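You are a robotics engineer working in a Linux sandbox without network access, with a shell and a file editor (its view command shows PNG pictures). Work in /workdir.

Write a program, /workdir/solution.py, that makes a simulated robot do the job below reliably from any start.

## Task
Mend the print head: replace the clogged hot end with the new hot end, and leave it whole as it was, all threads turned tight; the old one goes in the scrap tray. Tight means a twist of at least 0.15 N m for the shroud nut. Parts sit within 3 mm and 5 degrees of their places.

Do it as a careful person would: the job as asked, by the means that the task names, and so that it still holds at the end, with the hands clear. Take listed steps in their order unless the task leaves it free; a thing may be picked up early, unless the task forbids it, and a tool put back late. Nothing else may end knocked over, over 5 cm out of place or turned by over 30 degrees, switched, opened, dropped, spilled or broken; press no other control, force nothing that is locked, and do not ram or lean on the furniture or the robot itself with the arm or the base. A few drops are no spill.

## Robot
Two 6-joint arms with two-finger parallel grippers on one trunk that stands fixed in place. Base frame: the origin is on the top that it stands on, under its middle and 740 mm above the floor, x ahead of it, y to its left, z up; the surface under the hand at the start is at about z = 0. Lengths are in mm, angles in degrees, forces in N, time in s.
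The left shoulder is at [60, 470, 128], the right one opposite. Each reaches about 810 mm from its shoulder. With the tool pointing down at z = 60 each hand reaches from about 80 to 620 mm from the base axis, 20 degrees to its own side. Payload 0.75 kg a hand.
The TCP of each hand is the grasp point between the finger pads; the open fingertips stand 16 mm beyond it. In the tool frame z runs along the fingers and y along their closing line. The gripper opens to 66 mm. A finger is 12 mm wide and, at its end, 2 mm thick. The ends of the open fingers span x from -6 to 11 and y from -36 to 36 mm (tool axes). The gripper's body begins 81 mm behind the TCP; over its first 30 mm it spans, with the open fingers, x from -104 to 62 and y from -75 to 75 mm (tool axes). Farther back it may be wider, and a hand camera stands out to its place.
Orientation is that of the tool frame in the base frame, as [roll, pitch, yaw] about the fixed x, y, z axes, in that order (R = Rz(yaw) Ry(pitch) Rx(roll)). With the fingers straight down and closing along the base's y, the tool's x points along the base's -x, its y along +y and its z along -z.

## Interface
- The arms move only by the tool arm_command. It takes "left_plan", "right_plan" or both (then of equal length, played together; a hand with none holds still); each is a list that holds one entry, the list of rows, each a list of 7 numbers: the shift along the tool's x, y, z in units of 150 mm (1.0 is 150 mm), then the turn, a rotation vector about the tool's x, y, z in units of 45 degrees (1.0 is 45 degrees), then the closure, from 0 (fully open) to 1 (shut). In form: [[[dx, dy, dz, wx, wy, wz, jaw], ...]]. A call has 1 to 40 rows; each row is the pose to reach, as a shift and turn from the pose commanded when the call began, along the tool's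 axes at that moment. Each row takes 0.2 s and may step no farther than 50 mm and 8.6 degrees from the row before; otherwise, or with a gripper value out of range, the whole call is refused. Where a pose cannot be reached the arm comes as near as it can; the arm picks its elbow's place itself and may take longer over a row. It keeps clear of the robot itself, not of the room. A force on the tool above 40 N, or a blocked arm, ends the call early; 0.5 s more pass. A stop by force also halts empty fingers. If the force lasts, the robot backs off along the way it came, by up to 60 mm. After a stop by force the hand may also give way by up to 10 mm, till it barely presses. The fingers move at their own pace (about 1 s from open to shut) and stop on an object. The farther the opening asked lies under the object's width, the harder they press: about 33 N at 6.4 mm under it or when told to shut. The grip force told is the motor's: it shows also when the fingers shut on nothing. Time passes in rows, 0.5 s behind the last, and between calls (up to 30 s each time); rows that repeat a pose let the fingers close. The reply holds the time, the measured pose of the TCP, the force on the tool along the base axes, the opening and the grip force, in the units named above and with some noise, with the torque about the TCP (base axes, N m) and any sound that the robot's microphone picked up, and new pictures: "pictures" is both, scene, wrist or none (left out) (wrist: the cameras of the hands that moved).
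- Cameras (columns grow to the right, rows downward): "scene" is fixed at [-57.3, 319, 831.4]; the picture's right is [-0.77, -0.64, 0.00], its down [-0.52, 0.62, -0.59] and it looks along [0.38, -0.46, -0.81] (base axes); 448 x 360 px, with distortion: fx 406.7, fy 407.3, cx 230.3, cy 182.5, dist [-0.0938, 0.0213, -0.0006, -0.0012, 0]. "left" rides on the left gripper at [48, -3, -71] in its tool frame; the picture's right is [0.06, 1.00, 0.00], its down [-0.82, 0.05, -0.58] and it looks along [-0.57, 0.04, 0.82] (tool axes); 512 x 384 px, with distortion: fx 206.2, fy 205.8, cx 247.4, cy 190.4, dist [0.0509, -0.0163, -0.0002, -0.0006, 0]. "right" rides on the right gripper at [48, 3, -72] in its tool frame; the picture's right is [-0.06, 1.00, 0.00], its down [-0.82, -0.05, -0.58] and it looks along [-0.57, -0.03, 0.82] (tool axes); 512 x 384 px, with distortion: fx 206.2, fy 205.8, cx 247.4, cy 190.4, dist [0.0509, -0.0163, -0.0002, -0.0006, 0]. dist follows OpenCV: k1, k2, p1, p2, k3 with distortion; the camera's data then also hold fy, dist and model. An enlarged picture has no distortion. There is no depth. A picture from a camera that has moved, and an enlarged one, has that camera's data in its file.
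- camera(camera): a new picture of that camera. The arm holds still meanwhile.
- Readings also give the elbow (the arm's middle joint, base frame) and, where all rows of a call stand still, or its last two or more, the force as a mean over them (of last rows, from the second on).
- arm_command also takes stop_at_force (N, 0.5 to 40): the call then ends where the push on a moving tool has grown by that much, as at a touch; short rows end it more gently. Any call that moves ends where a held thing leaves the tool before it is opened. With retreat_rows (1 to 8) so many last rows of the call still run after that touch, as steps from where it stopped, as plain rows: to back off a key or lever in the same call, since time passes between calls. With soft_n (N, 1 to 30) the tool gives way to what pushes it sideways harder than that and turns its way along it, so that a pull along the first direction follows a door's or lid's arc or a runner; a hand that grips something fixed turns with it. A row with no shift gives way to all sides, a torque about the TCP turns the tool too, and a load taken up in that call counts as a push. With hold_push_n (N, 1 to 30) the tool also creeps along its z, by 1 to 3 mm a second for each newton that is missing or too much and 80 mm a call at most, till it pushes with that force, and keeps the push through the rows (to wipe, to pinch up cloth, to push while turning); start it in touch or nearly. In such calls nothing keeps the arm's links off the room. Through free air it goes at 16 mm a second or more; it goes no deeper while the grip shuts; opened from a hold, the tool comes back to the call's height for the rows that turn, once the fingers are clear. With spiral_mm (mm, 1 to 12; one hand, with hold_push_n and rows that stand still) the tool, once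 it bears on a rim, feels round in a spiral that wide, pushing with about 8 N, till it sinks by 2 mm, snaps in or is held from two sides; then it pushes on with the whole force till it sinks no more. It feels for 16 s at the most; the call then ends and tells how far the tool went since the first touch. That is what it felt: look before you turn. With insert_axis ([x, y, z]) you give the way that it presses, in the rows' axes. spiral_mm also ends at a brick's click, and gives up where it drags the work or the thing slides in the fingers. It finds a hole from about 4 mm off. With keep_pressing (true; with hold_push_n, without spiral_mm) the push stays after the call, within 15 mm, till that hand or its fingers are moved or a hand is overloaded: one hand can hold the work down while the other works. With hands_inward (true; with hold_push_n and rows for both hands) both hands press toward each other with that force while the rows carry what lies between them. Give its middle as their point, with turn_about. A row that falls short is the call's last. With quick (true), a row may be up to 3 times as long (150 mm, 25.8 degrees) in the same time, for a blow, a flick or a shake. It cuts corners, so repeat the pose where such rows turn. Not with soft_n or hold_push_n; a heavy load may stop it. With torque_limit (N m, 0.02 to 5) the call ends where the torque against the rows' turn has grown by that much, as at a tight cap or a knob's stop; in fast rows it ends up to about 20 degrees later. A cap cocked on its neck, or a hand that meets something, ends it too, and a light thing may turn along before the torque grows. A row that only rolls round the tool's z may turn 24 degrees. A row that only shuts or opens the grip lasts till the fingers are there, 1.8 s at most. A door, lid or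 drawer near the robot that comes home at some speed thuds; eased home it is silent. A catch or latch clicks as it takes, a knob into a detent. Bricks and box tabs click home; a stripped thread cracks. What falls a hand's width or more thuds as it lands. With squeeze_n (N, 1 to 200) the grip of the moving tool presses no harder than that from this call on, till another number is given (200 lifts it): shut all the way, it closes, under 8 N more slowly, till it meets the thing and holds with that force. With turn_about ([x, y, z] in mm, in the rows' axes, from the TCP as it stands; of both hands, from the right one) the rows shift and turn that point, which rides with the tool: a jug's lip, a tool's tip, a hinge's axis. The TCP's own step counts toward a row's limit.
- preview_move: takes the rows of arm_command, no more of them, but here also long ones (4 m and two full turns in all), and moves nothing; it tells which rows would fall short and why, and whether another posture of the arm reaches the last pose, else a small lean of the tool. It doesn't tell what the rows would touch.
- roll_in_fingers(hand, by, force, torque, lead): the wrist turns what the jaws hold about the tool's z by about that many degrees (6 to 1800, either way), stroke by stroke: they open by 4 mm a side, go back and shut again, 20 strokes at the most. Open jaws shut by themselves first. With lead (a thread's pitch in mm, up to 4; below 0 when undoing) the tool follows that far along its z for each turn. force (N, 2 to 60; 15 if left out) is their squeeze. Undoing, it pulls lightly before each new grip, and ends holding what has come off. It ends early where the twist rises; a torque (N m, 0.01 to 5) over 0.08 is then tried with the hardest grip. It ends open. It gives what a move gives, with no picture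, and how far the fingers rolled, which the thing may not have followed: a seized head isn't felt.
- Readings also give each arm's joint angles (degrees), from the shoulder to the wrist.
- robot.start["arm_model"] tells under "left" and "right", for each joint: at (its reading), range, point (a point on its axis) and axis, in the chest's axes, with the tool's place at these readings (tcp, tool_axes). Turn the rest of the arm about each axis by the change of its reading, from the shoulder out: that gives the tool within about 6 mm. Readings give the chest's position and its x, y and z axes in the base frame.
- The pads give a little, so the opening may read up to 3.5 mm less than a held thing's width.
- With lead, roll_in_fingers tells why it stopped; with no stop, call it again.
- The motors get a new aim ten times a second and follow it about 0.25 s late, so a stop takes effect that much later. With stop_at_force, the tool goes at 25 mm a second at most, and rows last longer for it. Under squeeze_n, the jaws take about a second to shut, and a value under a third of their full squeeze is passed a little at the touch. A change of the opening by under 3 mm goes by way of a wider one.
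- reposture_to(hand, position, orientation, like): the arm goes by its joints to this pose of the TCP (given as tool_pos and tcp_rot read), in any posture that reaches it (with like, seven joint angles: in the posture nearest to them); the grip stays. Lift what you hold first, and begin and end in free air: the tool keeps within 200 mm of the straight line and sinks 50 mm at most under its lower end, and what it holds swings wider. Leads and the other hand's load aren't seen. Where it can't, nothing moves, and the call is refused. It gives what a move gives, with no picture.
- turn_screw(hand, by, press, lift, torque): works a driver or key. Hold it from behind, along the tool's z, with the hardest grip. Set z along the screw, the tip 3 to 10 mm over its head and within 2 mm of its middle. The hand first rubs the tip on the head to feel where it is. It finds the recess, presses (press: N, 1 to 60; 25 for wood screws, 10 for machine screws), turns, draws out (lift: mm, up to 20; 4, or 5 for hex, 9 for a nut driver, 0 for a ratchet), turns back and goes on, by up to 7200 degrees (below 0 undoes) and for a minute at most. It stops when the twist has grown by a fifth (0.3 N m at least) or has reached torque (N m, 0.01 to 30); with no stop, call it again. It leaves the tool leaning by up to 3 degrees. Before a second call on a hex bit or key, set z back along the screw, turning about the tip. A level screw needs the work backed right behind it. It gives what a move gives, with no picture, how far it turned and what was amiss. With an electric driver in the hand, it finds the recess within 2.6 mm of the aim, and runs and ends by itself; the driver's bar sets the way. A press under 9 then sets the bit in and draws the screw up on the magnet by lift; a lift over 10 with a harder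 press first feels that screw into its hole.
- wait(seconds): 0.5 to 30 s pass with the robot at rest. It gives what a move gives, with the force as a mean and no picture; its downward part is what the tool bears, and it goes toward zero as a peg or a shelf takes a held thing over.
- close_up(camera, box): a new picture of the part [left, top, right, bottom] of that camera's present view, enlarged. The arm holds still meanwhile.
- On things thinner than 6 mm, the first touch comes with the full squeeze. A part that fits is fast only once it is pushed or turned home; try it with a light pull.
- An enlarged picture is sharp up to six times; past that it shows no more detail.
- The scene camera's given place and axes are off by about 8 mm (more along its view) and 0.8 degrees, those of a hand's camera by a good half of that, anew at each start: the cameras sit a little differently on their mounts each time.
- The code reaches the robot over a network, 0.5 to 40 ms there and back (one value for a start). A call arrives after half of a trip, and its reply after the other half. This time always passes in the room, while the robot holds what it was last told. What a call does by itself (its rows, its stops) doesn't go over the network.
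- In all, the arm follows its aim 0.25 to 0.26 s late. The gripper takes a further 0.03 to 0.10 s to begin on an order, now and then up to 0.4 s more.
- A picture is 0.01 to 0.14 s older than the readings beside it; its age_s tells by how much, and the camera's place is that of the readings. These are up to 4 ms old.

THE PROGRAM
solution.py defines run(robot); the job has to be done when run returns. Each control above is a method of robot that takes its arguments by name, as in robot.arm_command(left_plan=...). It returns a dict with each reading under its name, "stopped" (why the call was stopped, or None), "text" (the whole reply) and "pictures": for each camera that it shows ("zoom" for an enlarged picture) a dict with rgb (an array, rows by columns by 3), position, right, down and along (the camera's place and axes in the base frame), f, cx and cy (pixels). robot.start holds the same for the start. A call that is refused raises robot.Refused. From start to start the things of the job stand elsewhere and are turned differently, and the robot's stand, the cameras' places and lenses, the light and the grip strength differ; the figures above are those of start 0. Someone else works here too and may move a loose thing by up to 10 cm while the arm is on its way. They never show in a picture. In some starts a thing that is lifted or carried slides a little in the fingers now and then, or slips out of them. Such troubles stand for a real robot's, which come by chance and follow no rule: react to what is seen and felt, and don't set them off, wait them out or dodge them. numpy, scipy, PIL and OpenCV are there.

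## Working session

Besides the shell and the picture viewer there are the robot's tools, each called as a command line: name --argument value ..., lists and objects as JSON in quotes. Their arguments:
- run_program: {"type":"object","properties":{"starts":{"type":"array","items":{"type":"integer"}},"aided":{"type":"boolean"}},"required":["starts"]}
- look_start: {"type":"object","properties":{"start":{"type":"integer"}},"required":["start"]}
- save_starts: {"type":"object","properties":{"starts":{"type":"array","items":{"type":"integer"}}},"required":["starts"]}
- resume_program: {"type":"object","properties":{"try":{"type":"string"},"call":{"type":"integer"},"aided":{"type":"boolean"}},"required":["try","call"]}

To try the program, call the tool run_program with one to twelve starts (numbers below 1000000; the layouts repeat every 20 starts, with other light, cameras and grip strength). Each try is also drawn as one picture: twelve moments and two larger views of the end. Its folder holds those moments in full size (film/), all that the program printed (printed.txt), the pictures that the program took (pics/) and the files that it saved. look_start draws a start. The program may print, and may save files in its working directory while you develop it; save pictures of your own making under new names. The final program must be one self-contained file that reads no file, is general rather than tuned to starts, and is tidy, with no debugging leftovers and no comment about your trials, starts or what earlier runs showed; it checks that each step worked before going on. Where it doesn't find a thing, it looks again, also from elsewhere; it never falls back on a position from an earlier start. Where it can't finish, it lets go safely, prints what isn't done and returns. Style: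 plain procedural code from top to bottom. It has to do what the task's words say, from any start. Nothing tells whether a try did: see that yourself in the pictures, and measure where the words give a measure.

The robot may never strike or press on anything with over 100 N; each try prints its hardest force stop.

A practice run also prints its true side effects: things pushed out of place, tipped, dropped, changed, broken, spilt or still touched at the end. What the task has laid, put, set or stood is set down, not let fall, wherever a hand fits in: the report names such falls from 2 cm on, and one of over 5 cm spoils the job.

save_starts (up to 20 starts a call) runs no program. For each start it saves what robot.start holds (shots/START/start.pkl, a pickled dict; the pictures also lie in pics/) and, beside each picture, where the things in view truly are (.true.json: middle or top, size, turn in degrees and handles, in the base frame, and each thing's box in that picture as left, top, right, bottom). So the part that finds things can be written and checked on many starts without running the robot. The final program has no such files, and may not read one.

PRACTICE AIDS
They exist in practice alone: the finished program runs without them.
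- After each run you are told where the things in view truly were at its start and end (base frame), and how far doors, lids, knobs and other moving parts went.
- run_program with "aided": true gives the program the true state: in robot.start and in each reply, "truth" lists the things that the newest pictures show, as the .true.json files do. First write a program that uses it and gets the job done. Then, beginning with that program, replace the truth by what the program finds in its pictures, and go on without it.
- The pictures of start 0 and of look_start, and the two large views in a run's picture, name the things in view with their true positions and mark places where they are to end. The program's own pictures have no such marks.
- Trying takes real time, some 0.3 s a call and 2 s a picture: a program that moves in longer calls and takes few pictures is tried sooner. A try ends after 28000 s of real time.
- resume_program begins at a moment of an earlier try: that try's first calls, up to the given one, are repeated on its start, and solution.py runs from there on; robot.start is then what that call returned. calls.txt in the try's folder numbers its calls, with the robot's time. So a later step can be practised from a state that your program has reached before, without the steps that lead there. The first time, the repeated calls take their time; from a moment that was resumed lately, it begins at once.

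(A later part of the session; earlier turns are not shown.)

```bash
cd /workdir && cat src/e_see.py src/h_run.py
```

```text
# ---------------------------------------------------------------- knowing where things are
# A thing is "on" the table, the head, the tray or a hand, and "at" is its pose there.
# One that has fallen over or onto something is "astray"; while its place is unknown, it is on None.

TABLE_CORNER, TABLE_SIZE = np.array([-100, -480]), np.array([720, 960])
TIPPED = [pose(turn=(x, y, 0)) for tilt, count in ((20, 6), (42, 8), (66, 8), (90, 8), (135, 8), (180, 1))
          for x, y in ring(tilt, count=count)]


def place_of(job, thing):
    if thing["on"] in job["arms"]:
        return hand(job["arms"][thing["on"]]) @ thing["at"]
    if thing["on"] in job["things"]:
        return job["things"][thing["on"]]["at"] @ thing["at"]
    return thing["at"]


def things_on(job, holder):
    return [thing for thing in job["things"].values() if thing["on"] == holder]


def pieces(job, thing):
    """The shapes of a thing and of all that sits on it, in its frame."""
    return [(thing["shape"], np.eye(4))] + [(part["shape"], part["at"]) for part in things_on(job, thing["name"])]


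def others_than(job, thing):
    return [other for other in job["things"].values() if other is not thing and other["on"] not in (None, thing["name"])]


def surroundings(job, thing, view):
    """The other known shapes that the view may show."""
    group = []
    for other in others_than(job, thing):
        pixels = project(view, apply(place_of(job, other), other["shape"]["corners"]))
        if in_picture(view, np.clip(0, pixels.min(0), pixels.max(0))):
            group.append((other["shape"], place_of(job, other)))
    return group


def relief(job, thing, margin):
    """A map, one pixel to the mm, of how high the other things stand within a margin of each place on the table."""
    heights = np.zeros(TABLE_SIZE[::-1], np.float32)
    solids = [apply(place_of(job, other), solid["corners"]) for other in others_than(job, thing)
              if other["on"] not in job["arms"] for solid in other["shape"]["solids"]]
    for corners in sorted(solids + job["felt"], key=lambda corners: corners[:, 2].max()):
        fill_hull(heights, corners[:, :2] - TABLE_CORNER, corners[:, 2].max(), margin)
    return heights


def height_over(heights, points):
    cells = np.clip(points[..., :2] - TABLE_CORNER, 0, TABLE_SIZE - 1).round().astype(int)
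    return points[..., 2] - heights[cells[..., 1], cells[..., 0]]


def look(job, camera, points=None, margin=0.0):
    """An undistorted view, enlarged to hold the points and a margin (mm) round them."""
    lens, arm = make_view(job["robot"].start["pictures"][camera]), job["arms"].get(camera)
    lens["T"] = hand(arm) @ arm["mount"] if arm else job["scene shift"] @ lens["T"]
    size = np.array(lens["rgb"].shape[1::-1], float)
    low, high = np.zeros(2), size
    if points is not None:
        pixels = project(lens, np.vstack([points + (x, y, 0) for x, y in ring(margin, count=8)]))
        low, high = np.clip(pixels.min(0), 0, size), np.clip(pixels.max(0), 0, size)
    half = size / 2 * np.clip(((high - low) / size).max(), 1 / 6, 1)
    middle = np.clip((low + high) / 2, half, size - half)
    reply = job["robot"].close_up(camera=camera, box=np.r_[middle - half, middle + half].round().tolist())
    view = make_view(reply["pictures"]["zoom"], lens["T"])
    if arm:
        view["fingers"] = [(fingers(arm["opening"]), inv(arm["mount"]))]
    return view


def calibrate_camera(job, arm):
    """Finds how the camera sits on the hand from the outline of the open fingers against the table."""
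    view = look(job, arm["name"], apply(hand(arm), [(0, -40, 5), (0, 40, 5)]), 12)
    light = view["rgb"].max(2)
    view.update(T=arm["mount"], fingers=[], rgb=np.dstack([np.maximum(light, 0.3 * np.percentile(light, 80))] * 3))
    shape = fingers(arm["opening"])
    for guess in [np.eye(4)] + [pose((x, y, 0)) for x, y in ring(6, count=4)]:
        shift, share = fit(view, [(shape, guess)], [], arm["mount"], [4, 4, 4, 0.3, 0.3, 0.4], FAR, creases=False)
        if share > 0.9:
            arm["mount"] = inv(shift @ guess) @ arm["mount"]
            return True
    return False


def measure(job, view, thing, guess, slack):
    """The thing's pose near a guess and the share of its edges found; None unless edges and paints both agree."""
    group, others, middle = pieces(job, thing), surroundings(job, thing, view), pose(thing["middle"])
    best, best_share = guess, 0.0
    for miss, reaches in [(None, NEAR), (None, FAR)] + [(miss, None) for miss in thing["near_misses"]]:
        close = best_share > 0.45
        start = guess if miss is None else (best if close else guess) @ miss
        shift, share = fit(view, moved(start, group), others, start @ middle, slack, reaches or (NEAR if close else FAR))
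        if share > best_share:
            best, best_share = shift @ start, share
        if best_share > 0.78:
            break
    keys = None if thing["name"] == "head" and thing["on"] else thing["keys"]
    if best_share < 0.6 or keys and likely_poses(view, group, others, keys, [best])[0][0] < 0.55:
        return None, 0.0
    return best, best_share


def alike(thing, first, second):
    changes = [inv(first) @ second @ flip for flip in [np.eye(4)] + thing["flips"]]
    return any(tilt_of(T) < 15 and abs(wrap(yaw_of(T), thing["period"])) < 23 for T in changes)


def search(job, camera, thing):
    """Looks through all that a camera shows of the table for the thing, however it lies; returns its pose or None."""
    wide, group, heights = look(job, camera), pieces(job, thing), relief(job, thing, 0)
    points = np.vstack([thing["shape"]["samples"][::4, 0], (0, 0, 0)])

    def rest(T):
        placed = apply(T, points)
        ray = wide["T"][:3, 3] - placed.mean(0)
        shifts = np.outer(np.arange(72, -1, -3) - placed[:, 2].min(), ray / ray[2])
        sunk = (height_over(heights, placed + shifts[1:, None]) < -2).mean(1) > 0.03
        return pose(shifts[np.argmax(np.r_[sunk, True])]) @ T

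    def guesses(place, tips, period):
        yaws = yaw_of(thing["at"]) + wrap(np.arange(0, period, 15), period)
        return [rest(pose(place, (0, 0, yaw)) @ tip @ inv(pose(thing["middle"]))) for tip in tips for yaw in yaws]

    def measured(view, poses, count, slack):
        ranked = likely_poses(view, group, surroundings(job, thing, view), thing["keys"], poses, rest)
        tried, best = [], (None, 0.0)
        for overlap, T in ranked:
            if overlap < 0.3 or len(tried) == count or best[1] > 0.9:
                break
            if not any(alike(thing, T, other) for other in tried):
                tried.append(T)
                best = max(best, measure(job, view, thing, T, slack), key=lambda entry: entry[1])
        return best

    places = patches(wide, surroundings(job, thing, wide), thing["keys"][0], thing["middle"][2], thing["area"])
    for place in [place for place in places if not ((place[:2] - TABLE_CORNER) // TABLE_SIZE).any()][:3]:
        upright = guesses(place, [np.eye(4)], thing["period"])
        view = look(job, camera, np.vstack([corners_of(moved(T, group)) for T in upright]), 15)
        seen, share = measured(view, upright, 3, [8, 8, 8, 3, 3, 8])
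        if thing["handled"] and share < 0.88:
            fallen, fallen_share = measured(view, upright + guesses(place, TIPPED, 360), 10, [12] * 6)
            seen = fallen if fallen_share > share + 0.05 else seen
        if seen is not None:
            return min([seen] + [seen @ flip for flip in thing["flips"]], key=tilt_of)
    return None


def levelled(T, pivot, angle=None):
    """The pose, tipped about a point till it is upright, or by an angle toward that."""
    return turned(T, pivot, unit(np.cross(T[:3, 2], (0, 0, 1))) * (tilt_of(T) if angle is None else angle))


def seated(part, at):
    """Whether this pose on the head is the part's home; a nut may stand anywhere on its thread."""
    error = inv(part["home"]) @ at
    if part["threaded"]:
        return norm(error[:2, 3]) < 2.2 and error[2, 3] < THREAD_LENGTH + 2.5 and tilt_of(error) < 6
    return norm(error[:2, 3]) < 2.2 and error[2, 3] < 1.8 and tilt_of(error) < 3.2 and abs(yaw_of(error)) < 4


def note_place(job, thing, seen):
    """Files a thing that lies at this pose as on the head, in the tray, on the table or astray."""
    head, tray = job["things"]["head"], job["things"]["tray"]
    in_tray = (np.abs(apply(inv(tray["at"]) @ seen, thing["shape"]["corners"])) < (56, 76, 34)).all()
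    if thing["handled"] and in_tray:
        thing.update(on="tray", at=inv(tray["at"]) @ seen)
    elif "home" in thing and seated(thing, inv(head["at"]) @ seen):
        thing.update(on="head", at=inv(head["at"]) @ seen)
    elif not thing["handled"] or tilt_of(seen) < 6 and abs(seen[2, 3]) < 7:
        thing.update(on="table", at=levelled(seen, apply(seen, thing["middle"])))
    else:
        thing.update(on="astray", at=seen)


def sight_at(job, arm, thing, slack):
    """The pose in which a hand's camera sees a thing near where it should be, or None."""
    expected = place_of(job, thing)
    view = look(job, arm["name"], corners_of(moved(expected, pieces(job, thing))), 12)
    return measure(job, view, thing, expected, slack)[0]


def sight(job, arm, thing):
    """Measures where a thing lies with a hand's camera; what it can't find there becomes unknown."""
    seen = sight_at(job, arm, thing, [3, 3, 3, 1, 1, 8]) if thing["on"] else None
    if seen is None:
        thing.update(at=place_of(job, thing), on=None)
        seen = search(job, arm["name"], thing)
    if seen is None:
        return False
    thing.update(at=seen, on="astray")
    from_hand = inv(hand(arm)) @ seen
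    if "home" in thing and norm(seen[:3, 3] - apply(job["things"]["head"]["at"], thing["home"][:3, 3])) < 25:
        sight_head(job, arm)
    note_place(job, thing, hand(arm) @ from_hand)
    return True


def sight_head(job, arm):
    """Tells from a look at the print head how the hand truly stands."""
    head = job["things"]["head"]
    seen = sight_at(job, arm, head, [3, 3, 3, 1, 1, 2])
    if seen is not None:
        arm["bias"] = solve(arm, head["at"] @ inv(seen) @ hand(arm), arm["q"] + arm["bias"]) - arm["q"]
    return seen is not None


def sight_in_hand(job, arm, part):
    """Measures how a part sits in the fingers, also after it has slid or swung between the pads."""
    expected, T = place_of(job, part), hand(arm)
    seen = sight_at(job, arm, part, [2, 2, 2, 2, 2, 4])
    if seen is None:
        view = look(job, arm["name"], apply(expected, part["shape"]["corners"]), 20)
        swung = [turned(expected, apply(T, (3, 0, 11)), T[:3, 1] * angle) for angle in range(-72, 73, 12)]
        seen = max([measure(job, view, part, guess, [6] * 6) for guess in swung], key=lambda entry: entry[1])[0]
    if seen is not None:
        part["at"] = inv(T) @ seen
    return seen is not None


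# ---------------------------------------------------------------- the job

def make_job(robot):
    plain = dict(on=None, at=np.eye(4), handled=False, threaded=False, height=0.0, near_misses=[], flips=[], rolls=[])
    return {"robot": robot, "scene shift": np.eye(4), "felt": [], "upset": False,
            "things": {name: {**plain, **thing, "name": name} for name, thing in THINGS.items()},
            "arms": {name: make_arm(robot, name) for name in ("left", "right")}}


def calibrate_arms(job):
    """Fits the print head's place and the joints' zero errors to two views from each hand."""
    head, arms, views = job["things"]["head"], list(job["arms"].values()), []
    for arm in sorted(arms, key=lambda arm: strain(arm, head["at"])):
        for x, y, z, yaw in ((-70, 10, 150, 0), (-50, 150, 170, -50)):
            place = apply(head["at"], (x, 0, z)) + (0, y * side_of(arm), 0)
            travel(job, arm, facing_down(*place, yaw * side_of(arm)))
            seen = search(job, arm["name"], head)
            if seen is not None:
                views.append((arm, arm["q"], inv(hand(arm)) @ seen))
    if len({arm["name"] for arm, _, _ in views}) < 2:
        raise Setback("a hand's camera can't make out the print head")

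    def misses(values):
        head["at"] = pose((*values[:2], 0), (0, 0, values[2]))
        arms[0]["bias"], arms[1]["bias"] = values[3:].reshape(2, 6).copy()
        errors = [inv(head["at"]) @ forward(arm, q + arm["bias"])[0] @ seen for arm, q, seen in views]
        return np.concatenate([np.r_[T[:3, 3] / 0.5, turn_of(T) / 0.3] for T in errors]
                              + [arm["bias"] / (1.5, 0.4, 0.8, 2, 2, 2) for arm in arms])

    misses(least_squares(misses, np.r_[head["at"][:2, 3], yaw_of(head["at"]), np.zeros(12)]).x)


def survey(job):
    """Calibrates the hand cameras and the arms, and finds the print head, the tray and the new hot end."""
    things, head = job["things"], job["things"]["head"]
    for arm in job["arms"].values():
        arm["gap"] = FULL_OPENING
        for yaw in (0, 40, -40):
            go_over(job, arm, resting_pose(arm) @ pose(turn=(0, 0, yaw)))
            if calibrate_camera(job, arm):
                break
    for name in NUTS + COVERS + ["clogged hot end"]:
        things[name].update(on="head", at=things[name]["home"])
    find(job, head)
    calibrate_arms(job)
    if "from afar" in head:
        job["scene shift"] = head["at"] @ inv(levelled(head["from afar"], head["from afar"][:3, 3]))
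    find(job, things["tray"])
    find(job, things["new hot end"])


def check_tray(job):
    for name in ("tray", "clogged hot end"):
        find(job, job["things"][name])
    bring(job, job["things"]["clogged hot end"], "tray")


def withdraw(job):
    """Lays down whatever is still held and takes both hands away."""
    for arm in job["arms"].values():
        for part in things_on(job, arm["name"]):
            set_down(job, arm, part, free_spot(job, arm, part, [arm]))
    travel(job, job["arms"]["left"], resting_pose(job["arms"]["left"]))


def run(robot):
    job = make_job(robot)
    things = job["things"]
    steps = [("find the print head, the tray and the new hot end", survey)]
    steps += [("take off the " + name, bring, things[name], "table") for name in NUTS + COVERS]
    steps += [("put the clogged hot end in the tray", bring, things["clogged hot end"], "tray")]
    steps += [("fit the " + name, bring, things[name], "head") for name in ["new hot end"] + COVERS[::-1]]
    steps += [("tighten the " + name, screw_down, things[name]) for name in NUTS[::-1]]
    steps += [("check the tray", check_tray)]
    while steps and persist(job, *steps[0][1:]):
        steps.pop(0)
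    undone = [step[0] for step in steps] + ([] if persist(job, withdraw) else ["take the hands away"])
    print("Not done: %s." % "; ".join(undone) if undone else "The print head is mended.")
```

```bash
cd /workdir && cat src/a_geom.py src/b_model.py src/c_fit.py
```

```text
import cv2
import numpy as np
from numpy.linalg import inv
from scipy.ndimage import gaussian_filter1d
from scipy.optimize import least_squares
from scipy.spatial.transform import Rotation


# ---------------------------------------------------------------- poses (4 x 4, mm and degrees)

def pose(shift=(0, 0, 0), turn=(0, 0, 0)):
    T = np.eye(4)
    T[:3, :3] = cv2.Rodrigues(np.radians(np.array(turn, float)))[0]
    T[:3, 3] = shift
    return T


def raised(T, height):
    return pose((0, 0, height)) @ T


def turned(T, pivot, turn):
    return pose(pivot, turn) @ pose(np.negative(pivot)) @ T


def apply(T, points):
    return np.asarray(points, float) @ T[:3, :3].T + T[:3, 3]


def turn_of(T):
    return Rotation.from_matrix(T[:3, :3]).as_rotvec(degrees=True)


def yaw_of(T):
    return np.degrees(np.arctan2(T[1, 0] - T[0, 1], T[0, 0] + T[1, 1]))


def tilt_of(T):
    return np.degrees(np.arccos(np.clip(T[2, 2], -1, 1)))


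def wrap(angle, period=360):
    return (angle + period / 2) % period - period / 2


def norm(v):
    return np.linalg.norm(v, axis=-1)


def unit(v):
    return v / np.maximum(norm(v), 1e-9)[..., None]


# ---------------------------------------------------------------- solids

def loft(paint, low, high, weight=1.0, spacing=2.0):
    """A solid between two rings of points, with its face planes and sample points on its edges."""
    low, high = np.array(low, float), np.array(high, float)
    up = unit(np.cross(low - low.mean(0), np.roll(low, -1, 0) - low.mean(0)).sum(0))
    if up @ (high - low).mean(0) < 0:
        low, high, up = low[::-1], high[::-1], -up
    low_next, high_next = np.roll(low, -1, 0), np.roll(high, -1, 0)
    sides = unit(np.cross(high_next - low, high - low_next))
    edges = []
    for i, side in enumerate(sides):
        edges += [(low[i], low_next[i], -up, side), (high[i], high_next[i], up, side),
                  (low[i], high[i], sides[i - 1], side)]
    samples = []
    for a, b, first, second in edges:
        count = int(norm(b - a) / spacing + 0.87)
        samples += [(a + (b - a) * (k + 0.5) / count, unit(b - a), first, second) for k in range(count)]
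    normals = np.vstack([sides, up, -up])
    offsets = (normals * np.vstack([low, high[0], low[0]])).sum(1)
    return dict(paint=paint, normals=normals, offsets=offsets, samples=np.array(samples).reshape(-1, 4, 3),
                corners=np.vstack([low, high]), weight=weight)


def prism(paint, outline, z0, z1, **options):
    return loft(paint, [(x, y, z0) for x, y in outline], [(x, y, z1) for x, y in outline], **options)


def box(paint, x0, x1, y0, y1, z0, z1, **options):
    return prism(paint, [(x0, y0), (x1, y0), (x1, y1), (x0, y1)], z0, z1, **options)


def ring(radius, x=0.0, y=0.0, count=20):
    angles = np.arange(count) * 2 * np.pi / count
    return np.c_[x + radius * np.cos(angles), y + radius * np.sin(angles)]


def rod(paint, x0, x1, radius, height, **options):
    """A cylinder along x."""
    return loft(paint, *[[(x, y, z) for y, z in ring(radius, 0, height)] for x in (x0, x1)], **options)


def body(*solids):
    """Joins solids; edges buried in another solid, or flush with one of the same paint, are left out."""
    samples, paints, weights = [], [], []
    for solid in solids:
        keep = np.full(len(solid["samples"]), solid["weight"] > 0)
        for other in solids:
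            if other is not solid:
                outside = (solid["samples"][:, 0] @ other["normals"].T - other["offsets"]).max(1)
                keep &= outside > (0.05 if other["paint"] == solid["paint"] else -0.05)
        samples.append(solid["samples"][keep])
        paints.append(np.full(keep.sum(), solid["paint"]))
        weights.append(np.full(keep.sum(), solid["weight"]))
    return dict(solids=solids, samples=np.vstack(samples), paints=np.concatenate(paints),
                weights=np.concatenate(weights), corners=np.vstack([s["corners"] for s in solids]))


def cast(origin, rays, scene, shrink=0.0):
    """Distance (in ray lengths) and paint of the first solid that each ray meets."""
    nearest = np.full(len(rays), np.inf)
    paints = np.full(len(rays), BEIGE)
    for shape, T in scene:
        start, local = apply(inv(T), origin), rays @ T[:3, :3]
        for solid in shape["solids"]:
            slope = local @ solid["normals"].T + 1e-12
            reach = (solid["offsets"] - shrink - solid["normals"] @ start) / slope
            enter = np.where(slope < 0, reach, 0).max(1)
            hit = (enter < np.where(slope > 0, reach, np.inf).min(1)) & (enter < nearest)
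            nearest[hit], paints[hit] = enter[hit], solid["paint"]
    return nearest, paints


def corners_of(group):
    return np.vstack([apply(T, shape["corners"]) for shape, T in group])


def moved(T, group):
    return [(shape, T @ local) for shape, local in group]


# ---------------------------------------------------------------- the things of the job

# Paints, as log(red / green), log(blue / green) and log brightness. The table is beige.
BEIGE, STEEL, GREY, BLACK, TEAL, ORANGE, YELLOW, BLUE, RED, PURPLE = range(10)
PAINTS = np.array([(0.14, -0.24, 5.1), (0.09, -0.07, 5.1), (0.08, -0.06, 4.9), (0.10, -0.13, 3.8), (-0.65, -0.10, 4.6),
                   (0.60, -0.60, 4.8), (0.23, -0.88, 4.7), (-0.40, 0.45, 4.5), (1.15, -0.22, 3.9), (0.48, 0.58, 4.6)])
COLOUR_SPREAD = np.array([0.04, 0.04, 0.25])

# The head's frame lies on the table midway between the two studs, x from the nozzle to the neck.
# A part's frame has the same axes and lies in its underside, below where it is gripped.
SIDES = (1, -1)
STUD_Y, THREAD_PITCH, THREAD_LENGTH = 29.0, 0.8, 5.0

FIXTURE = body(
    box(STEEL, -103.5, 33.6, -61.5, 61.5, 9.05, 9.15, spacing=3),
    box(GREY, -90.5, 22.2, -42.2, 42.2, 15.9, 16, spacing=3),
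    *[prism(BLACK, ring(1.75, x, 53.1 * s, 12), 13.04, 13.06, spacing=1) for x in (-93.25, 23.1) for s in SIDES],
    *[box(GREY, -6.9, 6.9, 22.2 * s, 35.8 * s, 18, 34.9, weight=0.4, spacing=3) for s in SIDES],
    *[box(GREY, x - 4.1, x + 4.1, 11.6 * s, 19.9 * s, 18, 40.5, weight=0.4, spacing=3)
      for x in (-44.1, -12.1) for s in SIDES],
    *[prism(GREY, ring(2.55, 0, STUD_Y * s, 12), 35, 68.5, weight=0.3, spacing=3) for s in SIDES])

NUT = body(
    prism(ORANGE, ring(10.49 + 0.47 * np.cos(np.arange(48) * np.pi / 3), count=48), 4.2, 13.67),
    prism(ORANGE, ring(8.4), 0, 4.3),
    prism(YELLOW, ring(4.42), 14, 14.02))

SHROUD = body(
    box(TEAL, -35.15, -23, -26, 26, 14, 17.15),
    box(TEAL, -34.6, -32.4, -23, 23, 4, 16),
    box(TEAL, 15, 32, -37, 37, 13.1, 16.8),
    *[box(TEAL, -34.6, 12.7, 26 * s, 23.6 * s, 0, 16) for s in SIDES],
    *[box(TEAL, -35.15, 15.5, 26 * s, 17 * s, 14, 17.15) for s in SIDES],
    *[box(TEAL, -19 + 6.85 * k, -16 + 6.85 * k, -18, 18, 14, 17.15, spacing=4) for k in range(5)])

FAN = body(box(BLACK, -20, 20, -20, 20, 0, 10), prism(STEEL, ring(7.75), 10, 10.02))

CLAMP = body(
    box(YELLOW, -7, 7, -37, 37, 0, 15.9),
    *[prism(YELLOW, ring(3.2, 0, STUD_Y * s, 12), z, z + 0.02) for z in (-0.08, 15.96) for s in SIDES])


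def scrap_tray():
    def outline(inset, z):
        x, y, cut = 55 - inset, 75.1 - inset, 5 - 0.58 * inset
        return [(a * s, b * s, z) for s in SIDES for a, b in ((x, cut - y), (x, y - cut), (x - cut, y), (cut - x, y))]

    def wall(k, inset, z):
        outer, inner = outline(inset, z), outline(inset + 2.3, z)
        return [outer[k - 1], outer[k], inner[k], inner[k - 1]]

    return body(loft(PURPLE, outline(2.9, 0.1), outline(2.9, 4), weight=0),
                *[loft(PURPLE, wall(k, 1.9, 0), wall(k, 0, 24), spacing=5) for k in range(8)])


def hot_end(block):
    return body(
        *[box(RED, -18.05 + 3.45 * k, -16.5 + 3.45 * k, -11, 11, 0.1, 21.9, weight=0.3 if k % 10 else 1, spacing=4)
          for k in range(11)],
        rod(RED, -17.8, 36.1, 5.75, 11), rod(RED, 36.1, 42.1, 9.8, 11), rod(BLACK, 42.1, 46.1, 3.8, 11),
        box(block, -45.55, -24.5, -9.55, 9.55, 0.5, 21.5), rod(YELLOW, -54, -45.55, 2, 11, weight=0))


def fingers(opening):
    """Both fingers in the tool's frame."""
    def section(side, z, x0, x1, inner, outer):
        return [(x, side * (opening / 2 + y), z) for x, y in ((x0, inner), (x1, inner), (x1, outer), (x0, outer))]

    solids = []
    for side in SIDES:
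        tip, middle = section(side, 16, -1.46, 8.61, -0.08, 1.5), section(side, -14, -11.97, 14.29, 2.9, 15.7)
        solids += [loft(BLACK, tip, middle, spacing=0.7),
                   loft(BLACK, middle, section(side, -50, -25, 23, 6, 36), weight=0, spacing=50)]
    return body(*solids)


# keys: the paints that give a thing away; middle, area: of the patch that the first one shows.
# period: the turn after which it looks the same; flips: the turns about a level axis after which it does.
# near_misses: poses that its edges fit almost as well.
# home: its place in the head; lead_in: where (x, z) it is lined up on the way there.
# ways: the hand's turns that grip it; rolls: turns that show it other sides of about the same width.
# tips, ahead: where the fingertips and the TCP then are; width, gap: the opening on it and round it.
def nut(side):
    return dict(shape=NUT, keys=[ORANGE], middle=(0, 0, 9), area=380, period=45, threaded=True,
                near_misses=[pose(turn=(0, 0, 15 * s)) for s in SIDES],
                home=pose((0, STUD_Y * side, 55)), lead_in=[(0, 18.5)],
                ways=range(0, 360, 45), tips=4, ahead=0.8, width=22, gap=33)


def end(block):
    rolls = [pose((0, 0, 11), (angle, 0, 0)) @ pose((0, 0, -11)) for angle in (90, 180, 270)]
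    return dict(shape=hot_end(block), keys=[RED, block], middle=(0, 0, 11), area=1400, period=360, flips=rolls,
                near_misses=[pose((3.45 * s, 0, 0)) for s in SIDES],
                home=pose((-28, 0, 18)), lead_in=[(0, 27), (0, 10)],
                ways=(180, 0), rolls=rolls[:1], tips=8, ahead=2.5, width=22, gap=33)


THINGS = {
    "head": dict(shape=FIXTURE, keys=[TEAL, ORANGE], middle=(-23, 0, 52), area=3000, period=360,
                 near_misses=[pose((x, y, 0)) for x, y in ring(14, count=6)]),
    "tray": dict(shape=scrap_tray(), keys=[PURPLE], middle=(0, 0, 12), area=18000, period=180),
    "left nut": nut(1),
    "right nut": nut(-1),
    "shroud": dict(shape=SHROUD, keys=[TEAL], middle=(0, 0, 9), area=3200, period=360,
                   near_misses=[pose((3 * s, 0, 0)) for s in SIDES],
                   home=pose((-23, 0, 38)), lead_in=[(0, 22.5)], ways=(180, 0), tips=4, ahead=3.5, width=52, gap=66),
    "fan": dict(shape=FAN, keys=[BLACK], middle=(0, 0, 5), area=1600, period=90,
                home=pose((-28.1, 0, 40.9)), lead_in=[(-2.5, 14), (-0.4, 7)],
                ways=(180, 0), tips=3, ahead=3.5, width=40, gap=54),
    "clamp": dict(shape=CLAMP, keys=[YELLOW], middle=(0, 0, 8), area=1300, period=180,
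                  flips=[pose((0, 0, 15.9), (0, 180, 0))], home=pose((0, 0, 35.2)), lead_in=[(0, 38.5)],
                  ways=(-90, 90), rolls=[pose((-8, 0, 8), (0, 90, 0))], tips=7.5, ahead=3.5, width=14, gap=26),
    "clogged hot end": end(BLACK),
    "new hot end": end(BLUE),
}
NUTS = ["right nut", "left nut"]
COVERS = ["shroud", "fan", "clamp"]


# ---------------------------------------------------------------- fitting shapes to pictures

NEAR, FAR = (16, 8, 5, 3), (44, 24, 10, 5, 3)  # how many pixels off an edge is looked for, round by round


def make_view(picture, camera_pose=None):
    given = np.eye(4)
    given[:3, :3] = Rotation.from_matrix(np.c_[picture["right"], picture["down"], picture["along"]]).as_matrix()
    given[:3, 3] = picture["position"]
    return dict(rgb=picture["rgb"].astype(np.float32), f=picture["f"], centre=np.array([picture["cx"], picture["cy"]]),
                given=given, T=given if camera_pose is None else camera_pose, fingers=[])


def project(view, points):
    local = apply(inv(view["T"]), points)
    return view["f"] * local[..., :2] / np.maximum(local[..., 2:], 1.0) + view["centre"]


def rays_of(view, pixels):
    flat = (np.asarray(pixels, float) - view["centre"]) / view["f"]
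    return np.concatenate([flat, np.ones_like(flat[..., :1])], -1) @ view["T"][:3, :3].T


def on_level(view, pixels, z):
    """Where the pixels' rays meet the level plane at height z."""
    rays, eye = rays_of(view, pixels), view["T"][:3, 3]
    return eye + rays * (z - eye[2]) / np.minimum(rays[..., 2:], -1e-3)


def in_picture(view, pixels, border=0):
    return (pixels >= border).all(-1) & (pixels <= np.array(view["rgb"].shape[1::-1]) - 1 - border).all(-1)


def paints_of(view):
    """The nearest paint for each pixel."""
    logs = np.log(cv2.GaussianBlur(view["rgb"], (0, 0), 0.7) + 15.0)
    colours = np.stack([logs[..., 0] - logs[..., 1], logs[..., 2] - logs[..., 1], logs.mean(-1)], -1)
    return norm((colours[:, :, None] - PAINTS) * [1, 1, 0.3]).argmin(2)


def visible_edges(view, group, others, creases):
    """Edge points of the group that the view should show: place, picture normal, colour step, weight."""
    eye = view["T"][:3, 3]
    samples = np.vstack([shape["samples"] @ T[:3, :3].T + np.outer([1, 0, 0, 0], T[:3, 3]) for shape, T in group])
    paints = np.concatenate([shape["paints"] for shape, _ in group])
    weights = np.concatenate([shape["weights"] for shape, _ in group])
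    facing = np.einsum("nij,nj->ni", samples[:, 2:], unit(eye - samples[:, 0]))
    outline = (facing > 0).sum(1) == 1
    crease = creases & (facing.min(1) > 0.08) & ((samples[:, 2] * samples[:, 3]).sum(1) < 0.7)
    pixels = project(view, samples[:, 0])
    keep = (outline | crease) & in_picture(view, pixels, 4)
    scene = group + others + moved(view["T"], view["fingers"])
    keep[keep] = cast(eye, samples[keep, 0] - eye, scene, 0.1)[0] > 0.997
    samples, paints, weights, outline, pixels = (a[keep] for a in (samples, paints, weights, outline, pixels))
    points = samples[:, 0]
    normals = unit(project(view, points + 0.1 * samples[:, 1]) - pixels) @ np.array([[0.0, 1], [-1, 0]])
    outward = project(view, points + 0.1 * (samples[:, 2] + samples[:, 3])) - pixels
    normals *= np.where((normals * outward).sum(1) < 0, -1, 1)[:, None]
    beside = np.vstack([pixels + 1.5 * normals, pixels - 1.5 * normals])
    depth, found = cast(eye, rays_of(view, beside), scene)
    clear = depth.reshape(2, -1).min(0) > apply(inv(view["T"]), points)[:, 2] - 6
    steps = np.where(outline[:, None], PAINTS[found[:len(points)]] - PAINTS[paints], 0.0)
    return points[clear], normals[clear], steps[clear], weights[clear]


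def edge_responses(view, pixels, normals, steps, reach):
    """How much the picture looks like each expected edge, pixel by pixel along its normal."""
    along = np.arange(-reach - 6, reach + 7)[None, :, None] * normals[:, None]
    profile = 0
    for side in (-2, -1, 0, 1, 2):
        grid = (pixels[:, None] + along + side * normals[:, None, ::-1] * [1, -1]).astype(np.float32)
        profile = profile + cv2.remap(view["rgb"], grid, None, cv2.INTER_LINEAR, borderMode=cv2.BORDER_REPLICATE) / 5
    slope = gaussian_filter1d(profile, 1.0, axis=1, order=1) / (gaussian_filter1d(profile, 5.0, axis=1) + 15)
    slope = np.stack([slope[..., 0] - slope[..., 1], slope[..., 2] - slope[..., 1], slope.mean(-1)], -1)[:, 6:-6]
    scaled = steps / COLOUR_SPREAD
    known = norm(scaled) > 2
    signed = np.einsum("nkc,nc->nk", slope / COLOUR_SPREAD, scaled) / np.maximum(norm(scaled), 1)[:, None] ** 2
    return np.where(known[:, None], np.maximum(signed, 0) * 4, np.abs(slope[..., 2]) * 6), known


def edge_candidates(response):
    """Offsets and strengths of the peaks in each row of responses."""
    left, middle, right = response[:, :-2], response[:, 1:-1], response[:, 2:]
    peak = (middle > left) & (middle >= right) & (middle > 0.15)
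    fine = 0.5 * (right - left) / np.maximum(2 * middle - left - right, 1e-6)
    offsets = np.arange(middle.shape[1]) - middle.shape[1] // 2 + np.where(peak, fine, 0)
    return offsets, np.where(peak, np.tanh(1.5 * middle), 0)


def edge_jacobian(view, points, normals, frame):
    """Pixels along each normal for a shift (mm) and turn (degrees) along the frame's own axes."""
    local = apply(inv(view["T"]), points)
    pull = np.c_[normals, -(normals * local[:, :2]).sum(1) / local[:, 2]] * view["f"] / local[:, 2:]
    pull = pull @ view["T"][:3, :3].T @ frame[:3, :3]
    return np.c_[pull, np.radians(np.cross(apply(inv(frame), points), pull))]


def match_edges(view, group, others, frame, reach, creases=True):
    points, normals, steps, weights = visible_edges(view, group, others, creases)
    if len(points) < 8:
        return None
    response, known = edge_responses(view, project(view, points), normals, steps, reach)
    offsets, strengths = edge_candidates(response)
    return dict(J=edge_jacobian(view, points, normals, frame), offsets=offsets, strengths=strengths,
                weights=weights * np.where(known, 1.0, 0.5), points=points, normals=normals, known=known)


def nearest_peaks(match, slid, width):
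    gaps = match["offsets"] - slid[:, None]
    merit = match["strengths"] * np.exp(-0.5 * (gaps / width) ** 2)
    best = (np.arange(len(gaps)), merit.argmax(1))
    return gaps[best], merit[best]


def best_slide(match, reach):
    """The plain shift in the picture that brings most edges onto peaks."""
    strengths = gaussian_filter1d(match["strengths"], 2.0, axis=1, mode="constant") * match["weights"][:, None]
    slides = np.mgrid[-reach:reach + 1:2, -reach:reach + 1:2].reshape(2, -1).T
    slides = slides[norm(slides) <= reach]
    columns = np.rint(slides @ match["normals"].T).astype(int) + reach
    votes = strengths[np.arange(len(strengths)), columns].sum(1)
    return slides[np.argmax(votes * (1 - 0.15 * (norm(slides) / reach) ** 2))]


def fit(view, group, others, frame, slack, reaches, creases=True):
    """Moves a rigid group of shapes till its edges lie on those in the picture.

    slack holds the expected errors along and about the frame's axes.
    Returns the move (in base axes) and the share of edges found.
    """
    total, prior = np.eye(4), np.diag(1.0 / np.array(slack, float) ** 2)
    for reach in reaches:
        here = total @ frame
        match = match_edges(view, moved(total, group), others, here, reach + 1, creases)
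        if match is None:
            return np.eye(4), 0.0
        so_far = inv(frame) @ here
        so_far, step, J = np.r_[so_far[:3, 3], turn_of(so_far)], np.zeros(6), match["J"]
        if reach > 16:
            wanted = match["normals"] @ best_slide(match, reach)
            step = np.linalg.solve(J.T @ J / len(J) / 4 + prior, J.T @ wanted / len(J) / 4)
        for width in np.geomspace(0.6, 0.3, 8) * min(reach, 14):
            gaps, merit = nearest_peaks(match, J @ step, width)
            weights = merit * match["weights"] / max(width, 1.5) ** 2
            normal = J.T @ (J * weights[:, None]) + prior
            step += np.linalg.solve(normal, J.T @ (weights * gaps) - prior @ (so_far + step))
        total = here @ pose(step[:3], step[3:]) @ inv(frame)
    return total, np.average(np.minimum(1, 2 * nearest_peaks(match, J @ step, 1.2)[1]), weights=match["weights"])


def patches(view, others, key, level, size):
    """The middles of a paint's patches that no known shape explains, taken to lie at this level; best size first."""
    mask = cv2.morphologyEx((paints_of(view) == key).astype(np.uint8), cv2.MORPH_CLOSE, np.ones((3, 3)))
    for shape, T in others + moved(view["T"], view["fingers"]):
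        for solid in shape["solids"]:
            if solid["paint"] == key:
                fill_hull(mask, project(view, apply(T, solid["corners"])), 0, 4)
    _, _, stats, middles = cv2.connectedComponentsWithStats(mask)
    found = []
    for count, middle in zip(stats[1:, cv2.CC_STAT_AREA], middles[1:]):
        place, across, down = on_level(view, middle + [(0, 0), (1, 0), (0, 1)], level)
        ratio = count * norm(np.cross(across - place, down - place)) / size
        if count >= 8 and 0.15 < ratio < 6:
            found.append((abs(np.log(ratio)), place))
    return [place for _, place in sorted(found, key=lambda entry: entry[0])]


def fill_hull(picture, pixels, value, margin):
    outline = cv2.convexHull(np.clip(pixels, -9999, 9999).round().astype(np.int32))
    cv2.fillConvexPoly(picture, outline, float(value))
    cv2.polylines(picture, [outline], True, float(value), max(1, 2 * margin))


def likely_poses(view, group, others, keys, guesses, rest=None):
    """Ranks guesses by how well their key paints cover those seen; returns (overlap, pose), best first.

    With rest, which moves a pose along the line of sight till it lies on something, they slide onto the paint first.
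    """
    eye, spread = view["T"][:3, 3], project(view, np.vstack([apply(T, corners_of(group)) for T in guesses]))
    low, high = spread.min(0), spread.max(0)
    pixels = np.stack(np.meshgrid(*np.linspace(1.15 * low - 0.15 * high, 1.15 * high - 0.15 * low, 52).T), -1)
    pixels = pixels[in_picture(view, pixels)].round().astype(int)
    rays, paints = rays_of(view, pixels), paints_of(view)[pixels[:, 1], pixels[:, 0]]
    front, known = cast(eye, rays, others + moved(view["T"], view["fingers"]))
    there = (paints == keys[0]) & (paints != known)
    ranked = []
    for T in guesses:
        for slides_left in range(2 if rest else 0, -1, -1):
            depth, drawn = cast(eye, rays, moved(T, group))
            here, second = ((depth < front) & (drawn == key) for key in (keys[0], keys[-1]))
            if slides_left and here.any() and there.any():
                T = rest(pose((rays[there].mean(0) - rays[here].mean(0)) * depth[here].mean()) @ T)
        overlap = (here & (paints == keys[0])).sum() / max(1, (here | there).sum())
        ranked.append((overlap * min(1, ((paints[second] == keys[-1]).sum() + 2) / (0.4 * second.sum() + 2)), T))
    return sorted(ranked, key=lambda entry: -entry[0])
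```

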